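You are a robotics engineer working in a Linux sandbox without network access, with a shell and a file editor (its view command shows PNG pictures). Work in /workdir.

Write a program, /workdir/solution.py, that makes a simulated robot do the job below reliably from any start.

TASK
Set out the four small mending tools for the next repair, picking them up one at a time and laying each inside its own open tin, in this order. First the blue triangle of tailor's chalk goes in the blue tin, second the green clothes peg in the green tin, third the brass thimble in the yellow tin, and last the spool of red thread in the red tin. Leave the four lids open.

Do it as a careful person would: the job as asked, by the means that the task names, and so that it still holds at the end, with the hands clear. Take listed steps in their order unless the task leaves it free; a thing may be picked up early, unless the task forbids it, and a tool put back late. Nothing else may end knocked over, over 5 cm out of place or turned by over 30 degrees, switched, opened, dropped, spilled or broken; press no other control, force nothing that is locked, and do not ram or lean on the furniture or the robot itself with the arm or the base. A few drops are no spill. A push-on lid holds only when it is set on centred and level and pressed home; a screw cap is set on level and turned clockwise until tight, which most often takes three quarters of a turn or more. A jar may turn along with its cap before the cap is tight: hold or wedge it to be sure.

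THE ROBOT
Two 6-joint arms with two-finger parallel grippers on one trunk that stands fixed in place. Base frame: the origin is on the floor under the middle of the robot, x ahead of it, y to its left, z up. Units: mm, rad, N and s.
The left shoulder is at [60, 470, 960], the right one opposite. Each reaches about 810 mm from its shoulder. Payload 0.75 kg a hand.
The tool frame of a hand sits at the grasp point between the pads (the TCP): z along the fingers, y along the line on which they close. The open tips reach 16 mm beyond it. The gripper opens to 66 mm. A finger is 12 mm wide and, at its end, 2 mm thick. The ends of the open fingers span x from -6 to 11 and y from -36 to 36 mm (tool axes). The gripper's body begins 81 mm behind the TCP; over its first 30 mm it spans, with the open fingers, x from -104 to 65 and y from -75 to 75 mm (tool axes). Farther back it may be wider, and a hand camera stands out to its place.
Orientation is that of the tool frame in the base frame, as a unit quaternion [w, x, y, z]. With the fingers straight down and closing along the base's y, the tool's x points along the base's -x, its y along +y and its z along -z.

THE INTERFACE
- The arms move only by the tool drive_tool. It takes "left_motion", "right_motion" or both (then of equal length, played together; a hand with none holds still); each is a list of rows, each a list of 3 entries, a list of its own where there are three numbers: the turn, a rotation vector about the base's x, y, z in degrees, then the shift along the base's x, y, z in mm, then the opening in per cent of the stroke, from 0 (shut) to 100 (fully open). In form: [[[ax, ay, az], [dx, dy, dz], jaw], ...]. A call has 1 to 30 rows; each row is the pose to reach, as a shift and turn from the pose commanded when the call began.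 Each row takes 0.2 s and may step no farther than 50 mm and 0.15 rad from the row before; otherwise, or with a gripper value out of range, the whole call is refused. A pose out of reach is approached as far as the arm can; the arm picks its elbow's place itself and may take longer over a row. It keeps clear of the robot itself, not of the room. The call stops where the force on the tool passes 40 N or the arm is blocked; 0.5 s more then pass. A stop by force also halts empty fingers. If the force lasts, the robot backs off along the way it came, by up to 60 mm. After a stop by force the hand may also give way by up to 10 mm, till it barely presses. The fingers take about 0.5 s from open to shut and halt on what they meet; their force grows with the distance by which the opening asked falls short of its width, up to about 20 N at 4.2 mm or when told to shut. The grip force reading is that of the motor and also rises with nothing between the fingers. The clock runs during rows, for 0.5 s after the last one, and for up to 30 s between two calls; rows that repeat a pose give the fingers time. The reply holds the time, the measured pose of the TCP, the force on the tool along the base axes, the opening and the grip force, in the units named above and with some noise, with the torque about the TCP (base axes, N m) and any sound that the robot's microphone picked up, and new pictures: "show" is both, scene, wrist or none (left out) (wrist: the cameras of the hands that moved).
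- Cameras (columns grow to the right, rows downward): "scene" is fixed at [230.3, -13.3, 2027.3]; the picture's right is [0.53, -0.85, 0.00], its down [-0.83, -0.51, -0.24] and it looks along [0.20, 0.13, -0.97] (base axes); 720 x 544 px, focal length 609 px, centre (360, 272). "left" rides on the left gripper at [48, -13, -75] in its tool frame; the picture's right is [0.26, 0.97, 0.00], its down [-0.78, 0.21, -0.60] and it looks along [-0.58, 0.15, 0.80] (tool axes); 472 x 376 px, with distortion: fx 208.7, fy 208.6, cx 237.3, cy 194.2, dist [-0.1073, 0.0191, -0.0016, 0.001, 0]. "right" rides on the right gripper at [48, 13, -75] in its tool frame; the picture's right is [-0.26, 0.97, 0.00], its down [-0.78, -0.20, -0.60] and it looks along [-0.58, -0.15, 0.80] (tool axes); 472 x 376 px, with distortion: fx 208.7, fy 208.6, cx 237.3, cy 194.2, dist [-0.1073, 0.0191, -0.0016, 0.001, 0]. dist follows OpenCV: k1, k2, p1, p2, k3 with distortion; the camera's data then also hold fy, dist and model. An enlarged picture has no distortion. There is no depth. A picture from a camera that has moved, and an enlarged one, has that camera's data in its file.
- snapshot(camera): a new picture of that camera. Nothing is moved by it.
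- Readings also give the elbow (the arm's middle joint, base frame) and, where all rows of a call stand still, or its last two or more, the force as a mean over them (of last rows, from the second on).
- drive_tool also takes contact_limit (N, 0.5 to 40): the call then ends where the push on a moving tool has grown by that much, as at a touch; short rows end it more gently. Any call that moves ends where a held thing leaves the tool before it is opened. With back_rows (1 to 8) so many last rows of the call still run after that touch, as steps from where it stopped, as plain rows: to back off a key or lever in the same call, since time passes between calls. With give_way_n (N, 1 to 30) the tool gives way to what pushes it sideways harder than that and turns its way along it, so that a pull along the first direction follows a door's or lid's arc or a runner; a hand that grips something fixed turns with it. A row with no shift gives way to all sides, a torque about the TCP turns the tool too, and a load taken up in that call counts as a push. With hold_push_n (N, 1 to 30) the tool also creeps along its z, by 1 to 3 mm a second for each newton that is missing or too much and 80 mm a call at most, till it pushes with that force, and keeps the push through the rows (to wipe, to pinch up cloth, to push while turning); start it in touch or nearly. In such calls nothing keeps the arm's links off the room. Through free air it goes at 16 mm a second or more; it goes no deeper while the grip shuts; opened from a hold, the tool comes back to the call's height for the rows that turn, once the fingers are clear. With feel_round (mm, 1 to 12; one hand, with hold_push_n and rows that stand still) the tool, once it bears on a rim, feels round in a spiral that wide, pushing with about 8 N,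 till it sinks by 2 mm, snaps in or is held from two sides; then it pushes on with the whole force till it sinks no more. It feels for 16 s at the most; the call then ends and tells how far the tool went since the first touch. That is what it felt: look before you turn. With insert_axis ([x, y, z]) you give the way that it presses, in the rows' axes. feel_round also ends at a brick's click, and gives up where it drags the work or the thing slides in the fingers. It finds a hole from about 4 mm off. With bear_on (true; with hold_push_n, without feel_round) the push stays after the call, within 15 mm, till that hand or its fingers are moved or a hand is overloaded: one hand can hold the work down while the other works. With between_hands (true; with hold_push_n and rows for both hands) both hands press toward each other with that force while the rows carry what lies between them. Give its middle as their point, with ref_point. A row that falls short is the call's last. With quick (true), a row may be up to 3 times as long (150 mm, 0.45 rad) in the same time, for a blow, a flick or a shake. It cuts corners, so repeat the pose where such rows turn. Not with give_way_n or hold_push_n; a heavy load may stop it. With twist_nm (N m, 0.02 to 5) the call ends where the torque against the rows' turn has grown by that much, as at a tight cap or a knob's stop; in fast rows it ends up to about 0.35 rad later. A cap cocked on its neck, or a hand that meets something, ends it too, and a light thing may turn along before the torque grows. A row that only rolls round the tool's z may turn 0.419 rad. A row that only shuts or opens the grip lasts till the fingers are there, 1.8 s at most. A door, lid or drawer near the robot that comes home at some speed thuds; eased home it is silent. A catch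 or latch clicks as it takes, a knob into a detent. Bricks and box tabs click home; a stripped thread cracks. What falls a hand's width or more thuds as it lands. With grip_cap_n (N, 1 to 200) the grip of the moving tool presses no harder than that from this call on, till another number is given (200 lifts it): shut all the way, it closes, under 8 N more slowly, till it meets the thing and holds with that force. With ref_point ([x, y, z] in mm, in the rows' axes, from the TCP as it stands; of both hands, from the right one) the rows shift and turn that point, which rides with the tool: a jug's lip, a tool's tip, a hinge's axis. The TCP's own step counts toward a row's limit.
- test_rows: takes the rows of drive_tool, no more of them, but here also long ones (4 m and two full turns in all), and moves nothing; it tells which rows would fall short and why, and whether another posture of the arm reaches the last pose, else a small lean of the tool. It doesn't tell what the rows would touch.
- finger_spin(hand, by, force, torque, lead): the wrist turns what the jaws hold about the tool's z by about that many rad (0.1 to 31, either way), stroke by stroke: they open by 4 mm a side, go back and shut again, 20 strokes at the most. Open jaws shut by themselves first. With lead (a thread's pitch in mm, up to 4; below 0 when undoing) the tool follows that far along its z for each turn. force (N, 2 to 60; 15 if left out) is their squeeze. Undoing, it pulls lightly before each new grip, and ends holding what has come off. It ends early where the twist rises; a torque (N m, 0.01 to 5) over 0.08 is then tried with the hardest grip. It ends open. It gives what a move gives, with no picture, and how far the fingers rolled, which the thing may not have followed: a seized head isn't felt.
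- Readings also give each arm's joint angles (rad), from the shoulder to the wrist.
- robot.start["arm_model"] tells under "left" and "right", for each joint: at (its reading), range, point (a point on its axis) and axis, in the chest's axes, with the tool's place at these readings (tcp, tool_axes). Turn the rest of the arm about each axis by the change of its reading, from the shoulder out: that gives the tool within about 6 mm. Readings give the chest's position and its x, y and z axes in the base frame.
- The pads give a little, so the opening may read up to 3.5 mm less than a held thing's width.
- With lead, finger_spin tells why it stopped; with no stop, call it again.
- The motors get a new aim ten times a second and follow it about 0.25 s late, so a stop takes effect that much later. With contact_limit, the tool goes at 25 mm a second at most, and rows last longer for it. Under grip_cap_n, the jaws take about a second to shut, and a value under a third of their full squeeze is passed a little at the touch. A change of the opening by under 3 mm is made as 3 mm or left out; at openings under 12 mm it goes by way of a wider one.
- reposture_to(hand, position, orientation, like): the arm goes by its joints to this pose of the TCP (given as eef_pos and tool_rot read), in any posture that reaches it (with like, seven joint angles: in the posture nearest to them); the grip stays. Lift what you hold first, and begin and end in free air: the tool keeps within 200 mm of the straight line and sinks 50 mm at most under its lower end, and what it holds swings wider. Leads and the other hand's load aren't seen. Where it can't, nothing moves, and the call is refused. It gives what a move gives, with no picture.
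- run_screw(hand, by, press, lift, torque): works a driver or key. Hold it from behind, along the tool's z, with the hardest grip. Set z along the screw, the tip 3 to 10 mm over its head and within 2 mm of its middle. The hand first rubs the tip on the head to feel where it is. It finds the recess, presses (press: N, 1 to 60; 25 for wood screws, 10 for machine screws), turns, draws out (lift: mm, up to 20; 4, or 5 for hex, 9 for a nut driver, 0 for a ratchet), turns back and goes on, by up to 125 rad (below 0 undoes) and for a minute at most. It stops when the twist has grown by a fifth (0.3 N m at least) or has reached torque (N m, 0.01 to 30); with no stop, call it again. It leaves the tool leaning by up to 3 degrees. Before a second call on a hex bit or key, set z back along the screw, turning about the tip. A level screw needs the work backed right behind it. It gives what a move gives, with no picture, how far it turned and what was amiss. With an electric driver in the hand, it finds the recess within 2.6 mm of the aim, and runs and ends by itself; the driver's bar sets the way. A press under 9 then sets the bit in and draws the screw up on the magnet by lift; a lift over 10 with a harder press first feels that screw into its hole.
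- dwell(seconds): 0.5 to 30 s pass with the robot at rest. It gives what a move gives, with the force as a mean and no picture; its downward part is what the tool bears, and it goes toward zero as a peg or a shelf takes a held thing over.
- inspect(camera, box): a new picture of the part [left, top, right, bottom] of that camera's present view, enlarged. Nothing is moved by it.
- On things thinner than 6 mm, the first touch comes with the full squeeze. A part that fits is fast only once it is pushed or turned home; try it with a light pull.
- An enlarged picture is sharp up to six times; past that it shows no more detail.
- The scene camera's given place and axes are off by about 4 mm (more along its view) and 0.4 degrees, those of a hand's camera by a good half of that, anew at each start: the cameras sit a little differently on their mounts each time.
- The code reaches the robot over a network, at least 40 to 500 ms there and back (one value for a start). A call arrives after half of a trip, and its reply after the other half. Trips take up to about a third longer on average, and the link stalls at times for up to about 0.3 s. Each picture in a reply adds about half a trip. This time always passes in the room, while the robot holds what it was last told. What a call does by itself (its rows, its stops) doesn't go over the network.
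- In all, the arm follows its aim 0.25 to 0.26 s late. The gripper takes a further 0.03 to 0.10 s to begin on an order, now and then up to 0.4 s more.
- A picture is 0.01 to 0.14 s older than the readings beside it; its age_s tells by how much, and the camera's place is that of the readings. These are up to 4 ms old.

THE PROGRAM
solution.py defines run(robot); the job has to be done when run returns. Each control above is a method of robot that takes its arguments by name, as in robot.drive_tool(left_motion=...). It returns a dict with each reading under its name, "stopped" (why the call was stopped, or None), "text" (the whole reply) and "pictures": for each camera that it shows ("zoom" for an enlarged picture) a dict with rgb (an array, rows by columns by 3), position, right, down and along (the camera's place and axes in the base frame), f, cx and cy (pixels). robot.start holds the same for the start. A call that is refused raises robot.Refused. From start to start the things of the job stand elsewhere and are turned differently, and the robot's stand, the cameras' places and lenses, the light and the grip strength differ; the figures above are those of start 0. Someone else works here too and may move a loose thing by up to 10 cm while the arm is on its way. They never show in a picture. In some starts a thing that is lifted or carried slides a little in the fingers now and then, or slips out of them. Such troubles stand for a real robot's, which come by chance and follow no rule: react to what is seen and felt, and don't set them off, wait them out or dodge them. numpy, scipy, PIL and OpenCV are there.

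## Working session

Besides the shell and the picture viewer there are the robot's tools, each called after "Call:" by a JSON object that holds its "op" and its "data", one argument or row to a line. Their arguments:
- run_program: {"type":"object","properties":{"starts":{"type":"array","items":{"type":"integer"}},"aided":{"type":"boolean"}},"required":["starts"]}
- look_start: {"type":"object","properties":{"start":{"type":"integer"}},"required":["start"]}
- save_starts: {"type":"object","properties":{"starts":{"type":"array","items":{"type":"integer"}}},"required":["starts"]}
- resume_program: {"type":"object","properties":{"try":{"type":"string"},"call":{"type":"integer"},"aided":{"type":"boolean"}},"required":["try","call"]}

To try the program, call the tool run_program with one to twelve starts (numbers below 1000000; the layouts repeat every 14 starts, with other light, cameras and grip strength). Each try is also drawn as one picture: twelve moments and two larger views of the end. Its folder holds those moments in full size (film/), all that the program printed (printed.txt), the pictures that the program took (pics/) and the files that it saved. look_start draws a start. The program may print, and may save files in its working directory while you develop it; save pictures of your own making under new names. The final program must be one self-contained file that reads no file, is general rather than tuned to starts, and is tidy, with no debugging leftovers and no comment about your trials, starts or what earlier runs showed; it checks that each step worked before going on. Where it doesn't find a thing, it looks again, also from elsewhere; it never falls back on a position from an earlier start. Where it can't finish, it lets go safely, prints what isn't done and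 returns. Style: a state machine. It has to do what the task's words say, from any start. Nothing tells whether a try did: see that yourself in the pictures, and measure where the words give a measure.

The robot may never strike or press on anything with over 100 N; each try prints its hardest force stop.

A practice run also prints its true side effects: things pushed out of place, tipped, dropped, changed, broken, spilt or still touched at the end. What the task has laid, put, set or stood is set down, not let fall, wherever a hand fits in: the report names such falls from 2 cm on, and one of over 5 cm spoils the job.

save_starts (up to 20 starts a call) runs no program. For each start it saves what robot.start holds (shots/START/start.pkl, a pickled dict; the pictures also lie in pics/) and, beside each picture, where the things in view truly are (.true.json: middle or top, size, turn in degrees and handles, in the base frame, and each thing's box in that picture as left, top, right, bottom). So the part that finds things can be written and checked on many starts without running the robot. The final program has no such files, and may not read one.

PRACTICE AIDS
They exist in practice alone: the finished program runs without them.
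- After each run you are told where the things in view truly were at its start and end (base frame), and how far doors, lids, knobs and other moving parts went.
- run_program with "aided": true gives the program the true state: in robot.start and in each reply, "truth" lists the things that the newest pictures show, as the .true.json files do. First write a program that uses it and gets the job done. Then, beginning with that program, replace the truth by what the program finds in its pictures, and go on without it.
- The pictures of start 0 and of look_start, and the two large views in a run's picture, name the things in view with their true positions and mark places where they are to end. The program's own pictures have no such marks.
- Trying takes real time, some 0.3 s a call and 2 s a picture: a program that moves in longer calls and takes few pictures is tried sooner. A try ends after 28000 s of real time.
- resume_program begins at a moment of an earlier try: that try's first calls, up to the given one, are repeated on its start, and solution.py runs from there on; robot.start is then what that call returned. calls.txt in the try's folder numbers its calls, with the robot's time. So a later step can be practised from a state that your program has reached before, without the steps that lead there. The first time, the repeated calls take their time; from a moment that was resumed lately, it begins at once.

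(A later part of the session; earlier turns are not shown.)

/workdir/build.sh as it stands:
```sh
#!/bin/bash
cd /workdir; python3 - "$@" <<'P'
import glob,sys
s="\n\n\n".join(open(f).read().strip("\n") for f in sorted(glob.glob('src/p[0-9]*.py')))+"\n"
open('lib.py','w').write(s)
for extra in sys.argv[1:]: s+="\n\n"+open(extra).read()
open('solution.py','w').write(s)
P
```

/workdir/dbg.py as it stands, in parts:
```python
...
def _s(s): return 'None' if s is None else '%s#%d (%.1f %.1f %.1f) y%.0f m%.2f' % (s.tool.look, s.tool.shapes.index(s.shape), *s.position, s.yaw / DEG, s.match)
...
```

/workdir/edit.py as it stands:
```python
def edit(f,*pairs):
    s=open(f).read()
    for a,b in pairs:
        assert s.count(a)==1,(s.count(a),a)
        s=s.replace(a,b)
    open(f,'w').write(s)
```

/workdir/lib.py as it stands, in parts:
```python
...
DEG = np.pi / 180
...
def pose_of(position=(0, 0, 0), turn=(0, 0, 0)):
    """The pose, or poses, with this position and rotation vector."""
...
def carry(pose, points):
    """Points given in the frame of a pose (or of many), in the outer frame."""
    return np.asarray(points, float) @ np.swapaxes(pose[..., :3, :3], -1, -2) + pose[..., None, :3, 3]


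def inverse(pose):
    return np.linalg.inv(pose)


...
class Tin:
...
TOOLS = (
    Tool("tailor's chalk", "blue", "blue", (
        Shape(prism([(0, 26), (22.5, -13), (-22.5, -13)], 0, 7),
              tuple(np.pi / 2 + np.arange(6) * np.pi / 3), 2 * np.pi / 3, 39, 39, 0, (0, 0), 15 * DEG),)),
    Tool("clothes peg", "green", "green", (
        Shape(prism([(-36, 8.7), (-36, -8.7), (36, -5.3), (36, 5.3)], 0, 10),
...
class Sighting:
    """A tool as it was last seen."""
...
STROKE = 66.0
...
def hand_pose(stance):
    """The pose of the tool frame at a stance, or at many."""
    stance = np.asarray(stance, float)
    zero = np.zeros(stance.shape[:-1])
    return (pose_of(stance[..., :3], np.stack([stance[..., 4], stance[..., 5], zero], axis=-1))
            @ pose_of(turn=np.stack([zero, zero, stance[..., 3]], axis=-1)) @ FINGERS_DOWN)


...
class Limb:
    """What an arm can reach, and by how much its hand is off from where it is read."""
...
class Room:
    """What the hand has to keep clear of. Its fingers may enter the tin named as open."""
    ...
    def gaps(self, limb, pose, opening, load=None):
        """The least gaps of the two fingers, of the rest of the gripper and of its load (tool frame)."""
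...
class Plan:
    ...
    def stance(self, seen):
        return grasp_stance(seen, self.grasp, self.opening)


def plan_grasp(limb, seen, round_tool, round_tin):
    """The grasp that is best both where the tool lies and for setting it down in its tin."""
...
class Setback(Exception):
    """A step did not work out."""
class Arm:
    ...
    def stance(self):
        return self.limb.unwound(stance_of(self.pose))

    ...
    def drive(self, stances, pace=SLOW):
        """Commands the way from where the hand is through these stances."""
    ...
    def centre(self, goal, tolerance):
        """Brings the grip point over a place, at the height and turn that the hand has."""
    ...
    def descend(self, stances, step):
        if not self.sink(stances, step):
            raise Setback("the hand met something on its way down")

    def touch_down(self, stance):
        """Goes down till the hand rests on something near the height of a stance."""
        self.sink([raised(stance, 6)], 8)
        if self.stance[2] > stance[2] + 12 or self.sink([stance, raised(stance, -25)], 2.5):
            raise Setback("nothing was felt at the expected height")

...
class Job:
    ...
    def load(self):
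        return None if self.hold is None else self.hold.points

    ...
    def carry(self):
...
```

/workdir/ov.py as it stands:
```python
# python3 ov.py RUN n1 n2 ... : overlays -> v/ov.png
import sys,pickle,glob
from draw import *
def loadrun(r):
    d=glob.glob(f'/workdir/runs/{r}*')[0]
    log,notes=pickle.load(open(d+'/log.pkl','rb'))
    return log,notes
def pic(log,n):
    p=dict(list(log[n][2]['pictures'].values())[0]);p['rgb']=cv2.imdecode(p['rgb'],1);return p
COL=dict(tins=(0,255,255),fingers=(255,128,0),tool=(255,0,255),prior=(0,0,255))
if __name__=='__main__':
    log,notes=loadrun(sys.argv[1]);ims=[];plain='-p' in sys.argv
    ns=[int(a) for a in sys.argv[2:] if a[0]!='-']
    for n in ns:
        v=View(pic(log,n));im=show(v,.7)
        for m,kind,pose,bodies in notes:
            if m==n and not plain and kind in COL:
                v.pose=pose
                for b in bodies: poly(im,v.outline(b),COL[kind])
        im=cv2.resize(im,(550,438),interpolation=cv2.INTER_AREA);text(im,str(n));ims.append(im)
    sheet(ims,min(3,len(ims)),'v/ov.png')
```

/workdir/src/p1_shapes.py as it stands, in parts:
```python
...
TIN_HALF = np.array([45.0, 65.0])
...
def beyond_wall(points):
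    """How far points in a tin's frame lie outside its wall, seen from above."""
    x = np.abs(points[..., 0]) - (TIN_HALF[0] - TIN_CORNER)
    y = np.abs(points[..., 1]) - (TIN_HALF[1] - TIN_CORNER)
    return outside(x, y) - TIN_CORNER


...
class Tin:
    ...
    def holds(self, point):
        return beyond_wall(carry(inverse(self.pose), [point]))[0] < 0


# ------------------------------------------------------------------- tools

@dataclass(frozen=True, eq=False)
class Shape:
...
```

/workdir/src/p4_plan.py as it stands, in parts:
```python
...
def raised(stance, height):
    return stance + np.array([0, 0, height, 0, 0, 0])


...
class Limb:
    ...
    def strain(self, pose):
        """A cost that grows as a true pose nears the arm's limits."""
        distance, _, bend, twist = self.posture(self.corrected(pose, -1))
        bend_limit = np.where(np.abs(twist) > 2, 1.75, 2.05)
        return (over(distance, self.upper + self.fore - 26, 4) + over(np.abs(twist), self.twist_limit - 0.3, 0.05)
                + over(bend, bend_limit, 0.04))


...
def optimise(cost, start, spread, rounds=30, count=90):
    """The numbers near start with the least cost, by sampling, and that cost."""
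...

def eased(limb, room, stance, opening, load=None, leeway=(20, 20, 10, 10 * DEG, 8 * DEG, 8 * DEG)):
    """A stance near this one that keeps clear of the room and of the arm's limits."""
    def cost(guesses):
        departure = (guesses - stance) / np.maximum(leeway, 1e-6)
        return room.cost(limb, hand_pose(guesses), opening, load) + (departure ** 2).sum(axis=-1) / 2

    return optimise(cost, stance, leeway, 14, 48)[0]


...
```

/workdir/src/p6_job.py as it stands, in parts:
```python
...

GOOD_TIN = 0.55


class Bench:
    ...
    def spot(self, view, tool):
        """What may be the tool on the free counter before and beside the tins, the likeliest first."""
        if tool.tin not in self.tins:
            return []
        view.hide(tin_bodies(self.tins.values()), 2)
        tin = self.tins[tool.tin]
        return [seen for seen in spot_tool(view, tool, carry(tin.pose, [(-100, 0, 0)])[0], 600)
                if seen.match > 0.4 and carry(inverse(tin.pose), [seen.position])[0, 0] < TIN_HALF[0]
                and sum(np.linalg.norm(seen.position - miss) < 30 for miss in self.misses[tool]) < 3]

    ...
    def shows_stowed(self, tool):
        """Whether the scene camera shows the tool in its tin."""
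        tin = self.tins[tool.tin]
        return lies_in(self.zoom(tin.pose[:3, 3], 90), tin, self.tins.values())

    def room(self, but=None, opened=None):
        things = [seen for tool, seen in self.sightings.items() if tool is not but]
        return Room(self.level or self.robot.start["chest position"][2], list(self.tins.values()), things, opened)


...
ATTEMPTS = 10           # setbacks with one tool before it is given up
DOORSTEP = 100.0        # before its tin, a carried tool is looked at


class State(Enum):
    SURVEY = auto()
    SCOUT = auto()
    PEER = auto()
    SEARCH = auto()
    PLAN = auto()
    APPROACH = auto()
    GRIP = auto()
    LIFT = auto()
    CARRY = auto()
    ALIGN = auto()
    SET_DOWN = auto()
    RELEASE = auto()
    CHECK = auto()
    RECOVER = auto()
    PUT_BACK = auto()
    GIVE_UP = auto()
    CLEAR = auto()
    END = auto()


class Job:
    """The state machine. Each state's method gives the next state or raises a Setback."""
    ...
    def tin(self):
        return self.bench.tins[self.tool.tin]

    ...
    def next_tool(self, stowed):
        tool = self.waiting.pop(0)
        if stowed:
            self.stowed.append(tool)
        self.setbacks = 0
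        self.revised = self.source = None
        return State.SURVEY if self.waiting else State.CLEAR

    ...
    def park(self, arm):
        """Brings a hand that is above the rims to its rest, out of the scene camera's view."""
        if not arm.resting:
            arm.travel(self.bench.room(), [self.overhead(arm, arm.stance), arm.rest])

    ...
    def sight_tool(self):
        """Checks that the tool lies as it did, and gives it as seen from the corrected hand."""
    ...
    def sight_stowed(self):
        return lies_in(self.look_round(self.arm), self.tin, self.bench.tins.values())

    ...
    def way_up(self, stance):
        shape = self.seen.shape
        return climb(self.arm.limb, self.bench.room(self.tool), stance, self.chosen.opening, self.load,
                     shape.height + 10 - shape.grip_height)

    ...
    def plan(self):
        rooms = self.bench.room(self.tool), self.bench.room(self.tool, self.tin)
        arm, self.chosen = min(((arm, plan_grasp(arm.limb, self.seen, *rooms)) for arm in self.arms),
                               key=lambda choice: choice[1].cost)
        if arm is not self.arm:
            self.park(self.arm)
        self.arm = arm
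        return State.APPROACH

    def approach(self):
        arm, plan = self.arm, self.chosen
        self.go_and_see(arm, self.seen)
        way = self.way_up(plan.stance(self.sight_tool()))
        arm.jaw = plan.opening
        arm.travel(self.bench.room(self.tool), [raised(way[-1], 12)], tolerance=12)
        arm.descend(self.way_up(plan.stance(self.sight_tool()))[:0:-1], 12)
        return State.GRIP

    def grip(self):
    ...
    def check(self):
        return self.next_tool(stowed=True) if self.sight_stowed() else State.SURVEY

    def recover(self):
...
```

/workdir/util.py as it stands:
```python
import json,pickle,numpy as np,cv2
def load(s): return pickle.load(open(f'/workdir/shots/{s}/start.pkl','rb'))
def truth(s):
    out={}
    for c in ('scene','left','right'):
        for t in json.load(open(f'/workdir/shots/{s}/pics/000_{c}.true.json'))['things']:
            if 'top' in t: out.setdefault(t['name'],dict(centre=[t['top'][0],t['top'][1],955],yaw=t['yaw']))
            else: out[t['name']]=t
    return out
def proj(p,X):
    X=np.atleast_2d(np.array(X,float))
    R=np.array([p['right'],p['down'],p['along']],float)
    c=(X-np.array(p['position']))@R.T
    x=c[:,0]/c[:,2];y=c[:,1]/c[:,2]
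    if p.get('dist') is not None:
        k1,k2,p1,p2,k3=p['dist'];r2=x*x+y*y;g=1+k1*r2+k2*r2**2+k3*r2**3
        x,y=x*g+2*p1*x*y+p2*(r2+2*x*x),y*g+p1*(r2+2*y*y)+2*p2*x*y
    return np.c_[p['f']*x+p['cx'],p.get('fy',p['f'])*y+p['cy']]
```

```bash
cd /workdir; cat > t_wall.py <<'E'
from util import load
from lib import *
st=load(3);limbs=[Limb(st,s) for s in('left','right')]
for X in (435,535):
  tins=[Tin(c,pose_of((X,210-160*k,925))) for k,c in enumerate(('blue','green','yellow','red'))]
  for k,si,yaw in ((1,0,90),(1,0,60),(0,0,0),(0,0,30),(3,1,90),(2,1,90)):
    tool=TOOLS[k];shape=tool.shapes[si];o=[]
    for gap in (1,8,15,22,30,45):
        pose=pose_of((0,tins[k].pose[1,3]+10,925),(0,0,yaw*DEG));pose[0,3]=X-45-gap-carry(pose,shape.points)[:,0].max()
        seen=Sighting(tool,shape,pose);r=Room(925,tins);ro=Room(925,tins,(),tins[k])
        limb,p=min(((l,plan_grasp(l,seen,r,ro)) for l in limbs),key=lambda c:c[1].cost)
        o.append('%d: c%.0f r%.0f g%.0f'%(gap,p.cost,abs(p.grasp[2])/DEG,r.gaps(limb,hand_pose(p.stance(seen)),p.opening).min()))
    print(X,tool.look,yaw,' | '.join(o),flush=True)
E
OMP_NUM_THREADS=1 timeout 500 python3 t_wall.py; for d in runs/013* runs/014*; do grep -h '^plan' $d/trace.txt | paste - - | awk '{split($0,a,"plan "); c1=a[2]; c2=a[3]; split(c1,b," "); split(c2,c," "); x=substr(b[2],2)+0; y=substr(c[2],2)+0; print (x<y? c1 : c2)}' ; done | sed 's/c\([0-9]*\)/\1/' | sort -k2 -n | tail -8
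```

```text
435 green 90 1: c368 r24 g-6 | 8: c181 r22 g-0 | 15: c104 r16 g2 | 22: c65 r13 g4 | 30: c44 r10 g8 | 45: c28 r4 g11
435 green 60 1: c70 r11 g5 | 8: c54 r10 g8 | 15: c44 r8 g9 | 22: c36 r6 g10 | 30: c30 r3 g11 | 45: c22 r0 g17
435 blue 0 1: c16 r0 g18 | 8: c16 r0 g23 | 15: c15 r0 g25 | 22: c15 r0 g32 | 30: c15 r0 g37 | 45: c15 r0 g44
435 blue 30 1: c27 r0 g9 | 8: c21 r0 g12 | 15: c17 r0 g14 | 22: c16 r0 g18 | 30: c15 r0 g20 | 45: c15 r0 g34
435 spool 90 1: c264 r24 g-6 | 8: c94 r22 g0 | 15: c44 r20 g5 | 22: c28 r18 g10 | 30: c20 r16 g10 | 45: c16 r10 g19
435 brass 90 1: c286 r24 g-6 | 8: c101 r23 g1 | 15: c52 r19 g4 | 22: c33 r17 g8 | 30: c25 r14 g8 | 45: c15 r8 g15
535 green 90 1: c373 r24 g-6 | 8: c186 r22 g-0 | 15: c111 r17 g2 | 22: c74 r13 g5 | 30: c56 r11 g10 | 45: c44 r8 g16
535 green 60 1: c94 r15 g5 | 8: c71 r13 g7 | 15: c57 r11 g9 | 22: c50 r9 g9 | 30: c43 r8 g15 | 45: c39 r4 g21
535 blue 0 1: c16 r0 g18 | 8: c16 r0 g23 | 15: c15 r0 g25 | 22: c15 r0 g31 | 30: c15 r0 g37 | 45: c15 r0 g44
535 blue 30 1: c27 r0 g9 | 8: c21 r0 g12 | 15: c17 r0 g14 | 22: c16 r0 g18 | 30: c15 r0 g20 | 45: c15 r0 g34
535 spool 90 1: c264 r24 g-6 | 8: c94 r22 g0 | 15: c44 r20 g5 | 22: c28 r18 g10 | 30: c20 r16 g10 | 45: c16 r10 g19
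535 brass 90 1: c288 r24 g-6 | 8: c103 r23 g1 | 15: c53 r19 g4 | 22: c34 r17 g8 | 30: c26 r14 g7 | 45: c16 r8 g16
1.0 29 [-90.   4.  -0.] 12.0 39.0 [499.9 50.7 -0.2 y-178.6 l-7.1,-15.0]	
-1.0 46 [-90.   1.   9.] 12.0 28.0 [439.5 -2.9 -0.1 y181.0 l9.4,-14.5]
-1.0 47 [-90.   1.  10.] 12.0 28.0 [450.6 0.8 -0.2 y180.9 l10.4,-14.9]
-1.0 53 [90. 16. -0.] -2.0 41.0 [500.9 -117.3 -0.0 y-183.4 l-8.5,-13.8]
-1.0 54 [90. 16. -0.] -2.0 41.0 [500.9 -117.5 -0.1 y-183.4 l-8.5,-13.8]
-1.0 55 [90. 16. -0.] -2.0 41.0 [500.9 -117.5 -0.1 y-183.6 l-8.5,-13.8]
1.0 97 [-90.  19.   8.] 12.0 28.0 [549.7 -10.3 3.7 y171.1 l-17.0,-26.9]	
-1.0 100 [-110.   29.   15.] 0.0 41.0 [590.9 23.4 16.4 y-167.7 l31.6,-31.1]
```

```bash
cd /workdir; cp -r src v/src_before_drag; python3 - <<'E'
from edit import edit
edit('src/p4_plan.py',('''def eased(limb''','''class Press(Plan):
    """Puts the shut fingertips on top of a tool."""

    def stance(self, seen):
        return raised(super().stance(seen), seen.shape.height)


def plan_press(limb, seen, room, plan):
    """The press that keeps best clear of the room, in place of a plan that does not."""
    def cost(grasps):
        pose = hand_pose(Press(grasps, 0, plan.set_down, 0).stance(seen))
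        return (room.cost(limb, pose, 0) + limb.strain(pose_of((0, 0, 25)) @ pose)
                + (grasps[:, 1:3] ** 2).sum(axis=1) / (10 * DEG) ** 2)

    fits = [optimise(cost, [heading, 0, 0, 0], [25 * DEG, 15 * DEG, 8 * DEG, 0], 14, 42)
            for heading in np.arange(4) * np.pi / 2]
    grasp, least = min(fits, key=lambda fit: fit[1])
    return Press(grasp, 0, plan.set_down, least)


def eased(limb'''))
edit('src/p6_job.py',('''DOORSTEP = 100.0        # before its tin, a carried tool is looked at
''','''DOORSTEP = 100.0        # before its tin, a carried tool is looked at
LEAST_GAP = 5.0         # beside the gripper; a lying tool that leaves less is dragged into the open first
'''),
('''    GRIP = auto()
''','''    DRAG = auto()
    GRIP = auto()
'''),
('''        if arm is not self.arm:
            self.park(self.arm)
''','''        gap = rooms[0].gaps(arm.limb, hand_pose(self.chosen.stance(self.seen)), self.chosen.opening).min()
        if gap < LEAST_GAP and self.seen.shape.headings and self.setbacks < ATTEMPTS // 2:
            self.chosen = plan_press(arm.limb, self.seen, rooms[0], self.chosen)
        if arm is not self.arm:
            self.park(self.arm)
'''),
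('''        arm.descend(self.way_up(plan.stance(self.sight_tool()))[:0:-1], 12)
        return State.GRIP
''','''        self.way = self.way_up(plan.stance(self.sight_tool()))
        arm.descend(self.way[:0:-1], 12)
        return State.DRAG if isinstance(plan, Press) else State.GRIP

    def drag(self):
        """Pulls the tool away from the tins under the fingertips; the next survey shows if that will do."""
        arm, stance = self.arm, self.way[0]
        self.setbacks += 1
        arm.centre(stance, 2)
        arm.touch_down(stance)
        depth = DOORSTEP + carry(inverse(self.tin.pose), [self.seen.position])[0, 0]
        goal = arm.stance - np.r_[depth * self.tin.pose[:3, 0], 0, 0, 0]
        load = carry(inverse(arm.pose) @ self.seen.pose, self.seen.shape.points)
        goal = eased(arm.limb, self.bench.room(self.tool), goal, STROKE, load, (10, 30, 0, 0, 0, 0))
        arm.drive([raised(goal, -6)], 6)
        return State.RECOVER
'''))
E
cat > wall.py <<'E'
# ---- development only: pushes the peg to a tin's wall first; only the peg is handled
_PUSHED = []
_init = Job.__init__
def _init2(self, robot):
    _init(self, robot); self.waiting = [TOOLS[1]]; self.rnd = np.random.default_rng(int(abs(robot.start['left_eef_pos'][0] * 10 + robot.start['right_eef_pos'][1] * 1000)))
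Job.__init__ = _init2
_plan, _drag = Job.plan, Job.drag
def _plan2(self):
    global LEAST_GAP
    LEAST_GAP = 5.0 if _PUSHED else 500
    r = _plan(self); print('plan', type(self.chosen).__name__, _s(self.seen), np.degrees(self.chosen.grasp[:3]).round()); return r
def _drag2(self):
    if _PUSHED: return _drag(self)
    _PUSHED.append(1); arm = self.arm
    arm.centre(self.way[0], 2); arm.touch_down(self.way[0])
    gap = -45 - carry(inverse(self.tin.pose) @ self.seen.pose, self.seen.shape.points)[:, 0].max()
    goal = arm.stance + np.r_[(gap - self.rnd.uniform(0, 8)) * self.tin.pose[:3, 0], 0, 0, 0]
    goal = eased(arm.limb, self.bench.room(self.tool), goal, 0, None, (0, 0, 0, 10 * DEG, 10 * DEG, 15 * DEG))
    arm.drive([raised(goal, -6)], 6)
    return State.RECOVER
Job.plan, Job.drag = _plan2, _drag2
E
./build.sh dbg.py wall.py; python3 -c "import solution"
```

```text
(no output)
```

Call:
{"op": "run_program", "data": {
  "starts": [5,2,8],
  "aided": true
}}

```text
start 5: the program ran to its end; ended at 201 s after 129 calls; force stops 0; side effects: none; picture: runs/015_start5/film.png
truly, at the start (base frame, mm): tailors chalk middle [337.0, 298.0, 928.0], turned 133.0 degrees; blue hinged tin top [435.0, 210.0, 929.0], turned -90.0 degrees; clothes peg middle [329.0, 40.0, 930.0], turned -90.0 degrees; green hinged tin top [435.0, 50.0, 929.0], turned -90.0 degrees; thimble middle [325.0, -100.0, 935.0], turned -90.0 degrees; yellow hinged tin top [435.0, -110.0, 929.0], turned -90.0 degrees; thread spool middle [325.0, -230.0, 947.0], turned -90.0 degrees; red hinged tin top [435.0, -270.0, 929.0], turned -90.0 degrees; yellow hinged tin lid middle [497.0, -110.0, 1031.0], turned to 105.0 degrees (shut 0.0, open 105.0); yellow hinged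 tin middle [435.0, -110.0, 955.0], turned -90.0 degrees; peg leg ag middle [321.0, 43.0, 930.0], turned to -0.0 degrees (shut 0.0, open 17.0); rechargeable cell middle [361.0, 641.0, 932.0], turned -96.0 degrees; red hinged tin lid middle [497.0, -270.0, 1031.0], turned to 105.0 degrees (shut 0.0, open 105.0); green hinged tin lid middle [497.0, 50.0, 1031.0], turned to 105.0 degrees (shut 0.0, open 105.0); red hinged tin middle [435.0, -270.0, 955.0], turned -90.0 degrees; green hinged tin middle [435.0, 50.0, 955.0], turned -90.0 degrees
truly, at the end (base frame, mm): tailors chalk middle [337.0, 298.0, 928.0], turned 133.0 degrees; blue hinged tin top [435.0, 210.0, 929.0], turned -90.0 degrees; clothes peg middle [436.0, 45.0, 934.0], turned 180.0 degrees; green hinged tin top [435.0, 50.0, 929.0], turned -90.0 degrees; thimble middle [325.0, -100.0, 935.0], turned -90.0 degrees; yellow hinged tin top [435.0, -110.0, 929.0], turned -90.0 degrees; thread spool middle [325.0, -230.0, 947.0], turned -90.0 degrees; red hinged tin top [435.0, -270.0, 929.0], turned -90.0 degrees; red hinged tin lid middle [497.0, -270.0, 1031.0], turned to 105.0 degrees (shut 0.0, open 105.0); red hinged tin middle [435.0, -270.0, 955.0], turned -90.0 degrees; yellow duster middle [432.0, -862.0, 926.0], its own corners [[314.0, -781.0, 926.0], [349.0, -975.0, 926.0], [545.0, -940.0, 926.0], [509.0, -746.0, 926.0]], 100% lying open; measuring jug middle [610.0, -737.0, 983.0], turned -120.0 degrees; detergent cup middle [650.0, -580.0, 958.0], turned -90.0 degrees; peg leg cm middle [604.0, -396.0, 936.0], turned to -0.0 degrees (shut 0.0, open 17.0); blue hinged tin lid middle [497.0, 210.0, 1031.0], turned to 105.0 degrees (shut 0.0, open 105.0); clothes peg middle [613.0, -398.0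, 936.0], turned -87.0 degrees
truly, parts that move: yellow hinged tin lid turns from 0 (shut) to 105 (open) degrees: 105 at the start, 105 to 105 on the way, 105 at the end; peg leg ag turns from 0 (shut) to 17 (open) degrees: -0 at the start, -0 to -0 on the way, -0 at the end; red hinged tin lid turns from 0 (shut) to 105 (open) degrees: 105 at the start, 105 to 105 on the way, 105 at the end; green hinged tin lid turns from 0 (shut) to 105 (open) degrees: 105 at the start, 105 to 105 on the way, 105 at the end; blue hinged tin lid turns from 0 (shut) to 105 (open) degrees: 105 at the start, 105 to 105 on the way, 105 at the end; peg leg cm turns from 0 (shut) to 17 (open) degrees: -0 at the start, -0 to -0 on the way, -0 at the end
plan Press green#0 (330.3 41.1 924.6) y90 m0.89 [92. -0.  0.]
plan Press green#0 (381.0 42.6 924.6) y88 m0.91 [273.  -1. -23.]
plan Plan green#0 (339.3 45.8 924.6) y88 m0.89 [-90.  13.  -3.]
Not done: the tailor's chalk was not seen in the blue tin.
Not done: the thimble was not seen in the yellow tin.
Not done: the thread spool was not seen in the red tin.
calls 130 cpu 19

start 2: the program ran to its end; ended at 215 s after 175 calls; force stops 0; side effects: none; picture: runs/015_start2/film.png
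truly, at the start (base frame, mm): tailors chalk middle [401.0, 179.0, 928.0], turned 148.0 degrees; blue hinged tin top [535.0, 160.0, 929.0], turned -90.0 degrees; clothes peg middle [439.0, -3.0, 930.0], turned 82.0 degrees; green hinged tin top [535.0, 0.0, 929.0], turned -90.0 degrees; thimble middle [425.0, -150.0, 935.0], turned -90.0 degrees; yellow hinged tin top [535.0, -160.0, 929.0], turned -90.0 degrees; thread spool middle [425.0, -280.0, 947.0], turned -90.0 degrees; red hinged tin top [535.0, -320.0, 929.0], turned -90.0 degrees; rechargeable cell middle [461.0, 591.0, 932.0], turned -96.0 degrees; peg leg ag middle [447.0, -8.0, 930.0], turned to -0.0 degrees (shut 0.0, open 17.0); rechargeable cell middle [512.0, 591.0, 932.0], turned -89.0 degrees; yellow hinged tin middle [535.0, -160.0, 955.0], turned -90.0 degrees; yellow hinged tin lid middle [597.0, -160.0, 1031.0], turned to 105.0 degrees (shut 0.0, open 105.0); green hinged tin middle [535.0, 0.0, 955.0], turned -90.0 degrees; green hinged tin lid middle [597.0, 0.0, 1031.0], turned to 105.0 degrees (shut 0.0, open 105.0); red hinged tin middle [535.0, -320.0, 955.0], turned -90.0 degrees
truly, at the end (base frame, mm): tailors chalk middle [401.0, 179.0, 928.0], turned 148.0 degrees; blue hinged tin top [535.0, 160.0, 929.0], turned -90.0 degrees; clothes peg middle [532.0, -12.0, 934.0], turned 173.0 degrees; green hinged tin top [533.0, 0.0, 929.0], turned -90.0 degrees; thimble middle [425.0, -150.0, 935.0], turned -90.0 degrees; yellow hinged tin top [535.0, -160.0, 929.0], turned -90.0 degrees; thread spool middle [425.0, -280.0, 947.0], turned -90.0 degrees; red hinged tin top [535.0, -320.0, 929.0], turned -90.0 degrees; rechargeable cell middle [461.0, 591.0, 932.0], turned -96.0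 degrees; rechargeable cell middle [512.0, 591.0, 932.0], turned -89.0 degrees; leak alarm middle [483.0, 750.0, 938.0], turned -90.0 degrees; leak alarm switch middle [528.0, 750.0, 958.0], turned to -0.0 degrees (shut 0.0, open 36.0); red hinged tin middle [535.0, -320.0, 955.0], turned -90.0 degrees; red hinged tin lid middle [597.0, -320.0, 1031.0], turned to 105.0 degrees (shut 0.0, open 105.0)
truly, parts that move: peg leg ag turns from 0 (shut) to 17 (open) degrees: -0 at the start, -0 to -0 on the way, -0 at the end; yellow hinged tin lid turns from 0 (shut) to 105 (open) degrees: 105 at the start, 105 to 105 on the way, 105 at the end; green hinged tin lid turns from 0 (shut) to 105 (open) degrees: 105 at the start, 105 to 105 on the way, 105 at the end; red hinged tin lid turns from 0 (shut) to 105 (open) degrees: 105 at the start, 105 to 105 on the way, 105 at the end; blue hinged tin lid turns from 0 (shut) to 105 (open) degrees: 105 at the start, 105 to 105 on the way, 105 at the end; leak alarm switch turns from 0 (shut) to 36 (open) degrees: -0 at the start, -0 to -0 on the way, -0 at the end
plan Press green#0 (447.8 -2.9 932.9) y-98 m0.89 [267.  11.  15.]
plan Press green#0 (478.6 -5.1 932.9) y-90 m0.88 [ 87.  11. -23.]
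plan Plan green#0 (441.3 -10.7 932.9) y-91 m0.87 [-90.  24.   2.]
plan Plan green#0 (217.3 491.7 932.9) y-89 m0.75 [-90.  18.  -4.]
APPROACH: the tool does not lie as it did
plan Plan green#0 (218.4 505.8 932.9) y-90 m0.73 [-90.  18.  -4.]
APPROACH: the tool does not lie as it did
plan Plan green#0 (217.7 498.3 932.9) y-90 m0.75 [-90.  18.  -5.]
APPROACH: the tool does not lie as it did
plan Plan green#0 (219.3 523.2 932.9) y-92 m0.67 [-90.  18.  -5.]
APPROACH: the tool does not lie as it did
Not done: the tailor's chalk was not seen in the blue tin.
Not done: the thimble was not seen in the yellow tin.
Not done: the thread spool was not seen in the red tin.
calls 176 cpu 36

start 8: the program ran to its end; ended at 197 s after 150 calls; force stops 0; side effects: none; picture: runs/015_start8/film.png
truly, at the start (base frame, mm): tailors chalk middle [398.0, 251.0, 928.0], turned -108.0 degrees; blue hinged tin top [485.0, 210.0, 929.0], turned -90.0 degrees; clothes peg middle [379.0, 40.0, 930.0], turned -90.0 degrees; green hinged tin top [485.0, 50.0, 929.0], turned -90.0 degrees; thimble middle [347.0, -116.0, 935.0], turned 3.0 degrees; yellow hinged tin top [485.0, -110.0, 929.0], turned -90.0 degrees; thread spool middle [375.0, -230.0, 947.0], turned -90.0 degrees; red hinged tin top [485.0, -270.0, 929.0], turned -90.0 degrees; yellow hinged tin lid middle [547.0, -110.0, 1031.0], turned to 105.0 degrees (shut 0.0, open 105.0); red hinged tin lid middle [547.0, -270.0, 1031.0], turned to 105.0 degrees (shut 0.0, open 105.0); yellow hinged tin middle [485.0, -110.0, 955.0], turned -90.0 degrees; red hinged tin middle [485.0, -270.0, 955.0], turned -90.0 degrees; rechargeable cell middle [411.0, 641.0, 932.0], turned -96.0 degrees; peg leg ag middle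 [371.0, 43.0, 930.0], turned to -0.0 degrees (shut 0.0, open 17.0); rechargeable cell middle [461.0, 641.0, 932.0], turned -89.0 degrees; green hinged tin lid middle [547.0, 50.0, 1031.0], turned to 105.0 degrees (shut 0.0, open 105.0)
truly, at the end (base frame, mm): tailors chalk middle [398.0, 251.0, 928.0], turned -108.0 degrees; blue hinged tin top [485.0, 210.0, 929.0], turned -90.0 degrees; clothes peg middle [481.0, 54.0, 940.0], turned 178.0 degrees; green hinged tin top [485.0, 50.0, 929.0], turned -90.0 degrees; thimble middle [347.0, -116.0, 935.0], turned 3.0 degrees; yellow hinged tin top [485.0, -110.0, 929.0], turned -90.0 degrees; thread spool middle [375.0, -230.0, 947.0], turned -90.0 degrees; red hinged tin top [485.0, -270.0, 929.0], turned -90.0 degrees; red hinged tin lid middle [547.0, -270.0, 1031.0], turned to 105.0 degrees (shut 0.0, open 105.0); red hinged tin middle [485.0, -270.0, 955.0], turned -90.0 degrees; yellow duster middle [483.0, -861.0, 926.0], its own corners [[364.0, -781.0, 926.0], [399.0, -975.0, 926.0], [595.0, -940.0, 926.0], [560.0, -746.0, 926.0]], 100% lying open
truly, parts that move: yellow hinged tin lid turns from 0 (shut) to 105 (open) degrees: 105 at the start, 105 to 105 on the way, 105 at the end; red hinged tin lid turns from 0 (shut) to 105 (open) degrees: 105 at the start, 105 to 105 on the way, 105 at the end; peg leg ag turns from 0 (shut) to 17 (open) degrees: -0 at the start, -0 to -0 on the way, -0 at the end; green hinged tin lid turns from 0 (shut) to 105 (open) degrees: 105 at the start, 105 to 105 on the way, 105 at the end; blue hinged tin lid turns from 0 (shut) to 105 (open) degrees: 105 at the start, 105 to 105 on the way, 105 at the end
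plan Press green#0 (377.9 46.6 930.4) y90 m0.91 [273.   0.  -0.]
plan Press green#0 (424.0 45.3 930.4) y88 m0.87 [273.  -2. -19.]
plan Press green#0 (414.3 45.4 930.4) y88 m0.76 [182.  11.   0.]
plan Plan green#0 (391.4 47.3 930.4) y88 m0.76 [-90.  11.  -8.]
Not done: the tailor's chalk was not seen in the blue tin.
Not done: the thimble was not seen in the yellow tin.
Not done: the thread spool was not seen in the red tin.
calls 151 cpu 24
```

```bash
cd /workdir; grep -n "lies_in\|^locate\|inspect" runs/015_start2/trace.txt | cut -c1-120 | head -24; grep -B6 "lies_in green False" runs/015_start2/trace.txt runs/014_start100/trace.txt | grep snapshot;  grep "inspect\|lies_in\|touched" runs/015_start8/trace.txt; grep -B6 "lies_in" runs/015_start8/trace.txt | grep snapshot; cat t_in.py
```

```text
5:  4 inspect {'camera': 'scene', 'box': [244, 272, 383, 377]}
6:locate green#0 (447.8 -2.9 932.9) y-98 m0.89
61:  43 inspect {'camera': 'scene', 'box': [227, 283, 366, 388]}
62:locate green#0 (478.6 -5.1 932.9) y-90 m0.88
119:  83 inspect {'camera': 'scene', 'box': [245, 267, 384, 371]}
120:locate green#0 (441.3 -10.7 932.9) y-91 m0.87
214:lies_in green False
221:  143 inspect {'camera': 'scene', 'box': [550, 421, 696, 531]}
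222:locate green#0 (217.3 491.7 932.9) y-89 m0.75
240:  151 inspect {'camera': 'scene', 'box': [552, 425, 698, 535]}
241:locate green#0 (218.4 505.8 932.9) y-90 m0.73
258:  158 inspect {'camera': 'scene', 'box': [552, 423, 698, 533]}
259:locate green#0 (217.7 498.3 932.9) y-90 m0.75
277:  166 inspect {'camera': 'scene', 'box': [554, 428, 700, 538]}
278:locate green#0 (219.3 523.2 932.9) y-92 m0.67
296:  174 inspect {'camera': 'scene', 'box': [555, 430, 701, 540]}
297:locate None
299:  175 inspect {'camera': 'scene', 'box': [189, 302, 347, 422]}
300:lies_in green True
runs/015_start2/trace.txt-  138 snapshot {'camera': 'left'}
runs/014_start100/trace.txt-  118 snapshot {'camera': 'left'}
  4 inspect {'camera': 'scene', 'box': [292, 312, 432, 417]}
touched; off by [0.7 -0.2 -1.0 y0.1 l-0.6,-0.5]
  36 inspect {'camera': 'scene', 'box': [274, 337, 416, 444]}
touched; off by [2.0 -0.3 -1.6 y-0.0 l-0.0,-0.7]
  66 inspect {'camera': 'scene', 'box': [278, 331, 419, 438]}
touched; off by [-1.1 0.4 1.7 y-0.2 l-0.2,-0.4]
  97 inspect {'camera': 'scene', 'box': [287, 319, 428, 425]}
touched; off by [-0.5 0.2 0.1 y0.2 l0.1,0.6]
touched; off by [-0.2 0.7 -1.3 y-0.4 l-0.2,-0.1]
lies_in green True
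  147 snapshot {'camera': 'left'}
# in-tin measure for all tins in the CHECK/PEER views: full (tool already stowed) and empty ones
import lib,glob,re
from ov import *
def measure(view,tin,tins,inset,blur,thr,least):
    floor, mouth = (view.cover([carry(tin.pose, WALL_POINTS - i * WALL_NORMALS + (0, 0, h))]) for i, h in ((TIN_WALL + inset, TIN_FLOOR), (TIN_WALL + 4, TIN_HEIGHT)))
    s = view.scale(tin.pose[:3, 3]); lids = view.cover([carry(o.pose, TIN_LID) for o in tins], 12 * s)
    reg=floor & mouth & (1 - lids)
    px,_=view.edges(reg,max(blur*s,1),thr/s)
    m=np.zeros_like(reg);m[px[:,1],px[:,0]]=1
    return sum(len(b) for b in blobs(m,least*s))/s,(reg&view.clear).sum()/s/s
OPT=[(8,1.4,.05,0),(8,1.4,.05,10),(10,1.4,.05,10),(10,1.0,.07,10),(8,1.0,.08,8)]
P=[];E=[]
for d in sorted(sum((glob.glob(f'runs/{r}*') for r in sys.argv[1:]),[])):
    log,notes=loadrun(d[5:])
    last={}
    for m,k,pose,b in notes:
        if k.startswith('in:') and log[m][0]=='snapshot': last[k[3:]]=m
    for m in sorted({x[0] for x in notes if x[1]=='tins'}):
        N=[x for x in notes if x[0]==m];T=[x for x in N if x[1]=='tins'][-1]
        if len(T[3])!=8 or any(x[1]=='edges' for x in N): continue
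        v=View(pic(log,m));v.pose=T[2]
        for x in N:
            if x[1]=='fingers': v.hide(x[3],2)
        tins=[]
        for c,b in zip(('blue','green','yellow','red'),T[3][::2]):
            A=np.linalg.lstsq(np.c_[TIN_BODY,np.ones(len(b))],b,rcond=None)[0].T;tins.append(Tin(c,np.vstack([A,[0,0,0,1]])))
        for tin in tins:
            if tin.colour not in last or not .7<v.scale(tin.pose[:3,3])<2.5 or (m!=last[tin.colour] and (m>=last[tin.colour]-25 or not sample(v.clear,v.project(tin.pose[:3,3])[None],0)[0])): continue
            r=[measure(v,tin,tins,*o) for o in OPT]
            if m==last[tin.colour]: P.append((d[5:],m,tin.colour,[round(a[0]) for a in r]))
            elif m<last[tin.colour]-25 and r[0][1]>2500: E.append((d[5:],m,tin.colour,[round(a[0]) for a in r]))
print(len(P),len(E))
for p in sorted(P,key=lambda p:p[3][1])[:9]: print('full',p)
for p in sorted(E,key=lambda p:-p[3][1])[:9]: print('empty',p)
```

```bash
cd /workdir; cat > /tmp/a.py <<'E'
import sys; sys.path.insert(0,'/workdir')
from ov import *
a,_=loadrun('015_start2');b,_=loadrun('014_start100');c,_=loadrun('015_start8')
ims=[pic(a,138)['rgb'],pic(b,118)['rgb'],pic(a,143)['rgb'],pic(c,36)['rgb'],pic(c,66)['rgb'],pic(c,147)['rgb']]
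ims=[cv2.resize(i,(500,390),interpolation=cv2.INTER_AREA) for i in ims]
im=np.vstack([np.hstack(ims[:3]),np.hstack(ims[3:])])
cv2.imwrite('v/ov.png',im[...,::-1])
E
python3 /tmp/a.py
```

```text
(no output)
```

View /workdir/v/ov.png

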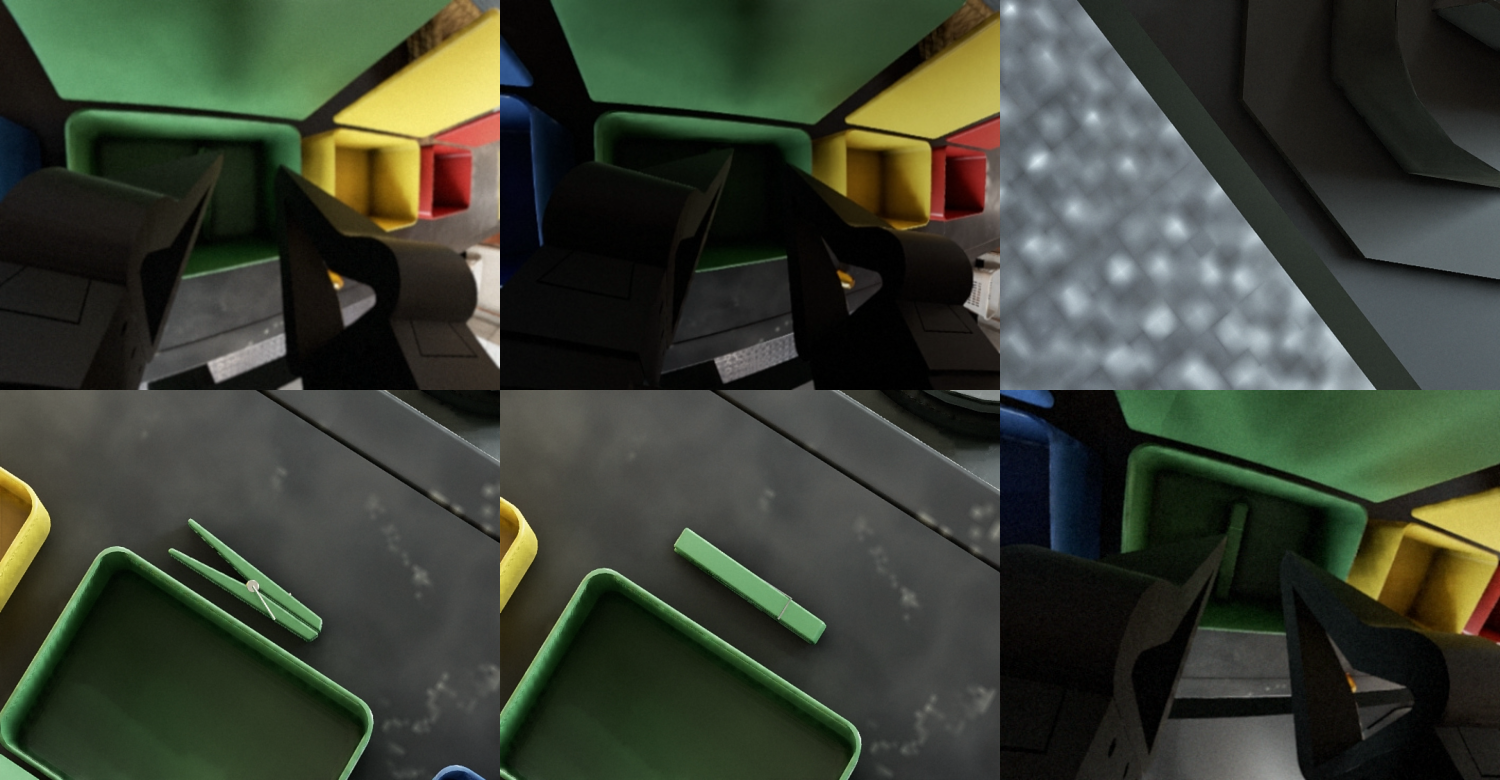

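```bash
cd /workdir; python3 - <<'E'
from edit import edit
edit('src/p6_job.py',('''        return self.next_tool(stowed=True) if self.sight_stowed() else State.SURVEY
''','''        """Looks for the tool in its tin with the hand camera, and failing that with the scene camera."""
        if not self.sight_stowed():
            self.park(self.arm)
            if not self.bench.shows_stowed(self.tool):
                return State.SURVEY
        return self.next_tool(stowed=True)
'''),
('''GOOD_TIN = 0.55
''','''GOOD_TIN = 0.55
WORK_DEPTH = 250.0      # how far before the tins a tool is looked for
'''),
('''                if seen.match > 0.4 and carry(inverse(tin.pose), [seen.position])[0, 0] < TIN_HALF[0]
''','''                if seen.match > 0.4 and -TIN_HALF[0] < tin.lead(seen.position) < WORK_DEPTH
'''),
('''        depth = DOORSTEP + carry(inverse(self.tin.pose), [self.seen.position])[0, 0]
        goal = arm.stance - np.r_[depth * self.tin.pose[:3, 0], 0, 0, 0]
''','''        goal = arm.stance - np.r_[(DOORSTEP - self.tin.lead(stance[:3])) * self.tin.pose[:3, 0], 0, 0, 0]
'''))
edit('src/p1_shapes.py',('''        return beyond_wall(carry(inverse(self.pose), [point]))[0] < 0
''','''        return beyond_wall(carry(inverse(self.pose), [point]))[0] < 0

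    def lead(self, point):
        """How far a point lies before the tin's middle."""
        return (self.pose[:3, 3] - point) @ self.pose[:3, 0]
'''))
E
cat > odd.py <<'E'
# ---- development only: exercises SCOUT, PUT_BACK and GIVE_UP; the variant goes by the layout
_init = Job.__init__
def _init2(self, robot):
    global ATTEMPTS, refit_tin
    _init(self, robot)
    T = robot.start['truth']; T = T['things'] if isinstance(T, dict) else T
    x = round(next(t for t in T if t['name'] == 'thimble')['centre'][0] / 25) * 25
    print('variant', x)
    if x in (325, 375):
        blind = ('yellow', 'red') if x == 325 else ('blue', 'green', 'yellow', 'red')
        self.waiting = [TOOLS[2]]; _refit = refit_tin
        def refit_tin(view, tin, *a):
            r = _refit(view, tin, *a); return (r[0], 0.0) if tin.colour in blind and view is self.bench.view else r
    else:
        self.waiting = [TOOLS[3]]
        def bad(): raise Setback('test')
        self.set_down = bad
        if x == 425: ATTEMPTS = 2
        else: ATTEMPTS = -4
Job.__init__ = _init2
E
./build.sh dbg.py odd.py; python3 -c "import solution"; python3 -c "
import json;print([t for t in json.load(open('shots/3/pics/000_scene.true.json'))['things'] if t['name']=='thimble'])"
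```

```text
[{'name': 'thimble', 'centre': [325.0, -50.0, 935.0], 'size': [19.0, 19.0, 21.0], 'yaw': -90.0, 'tilt': 0, 'foot_top_z': [925.0, 946.0], 'box': [288, 248, 299, 259]}]
```

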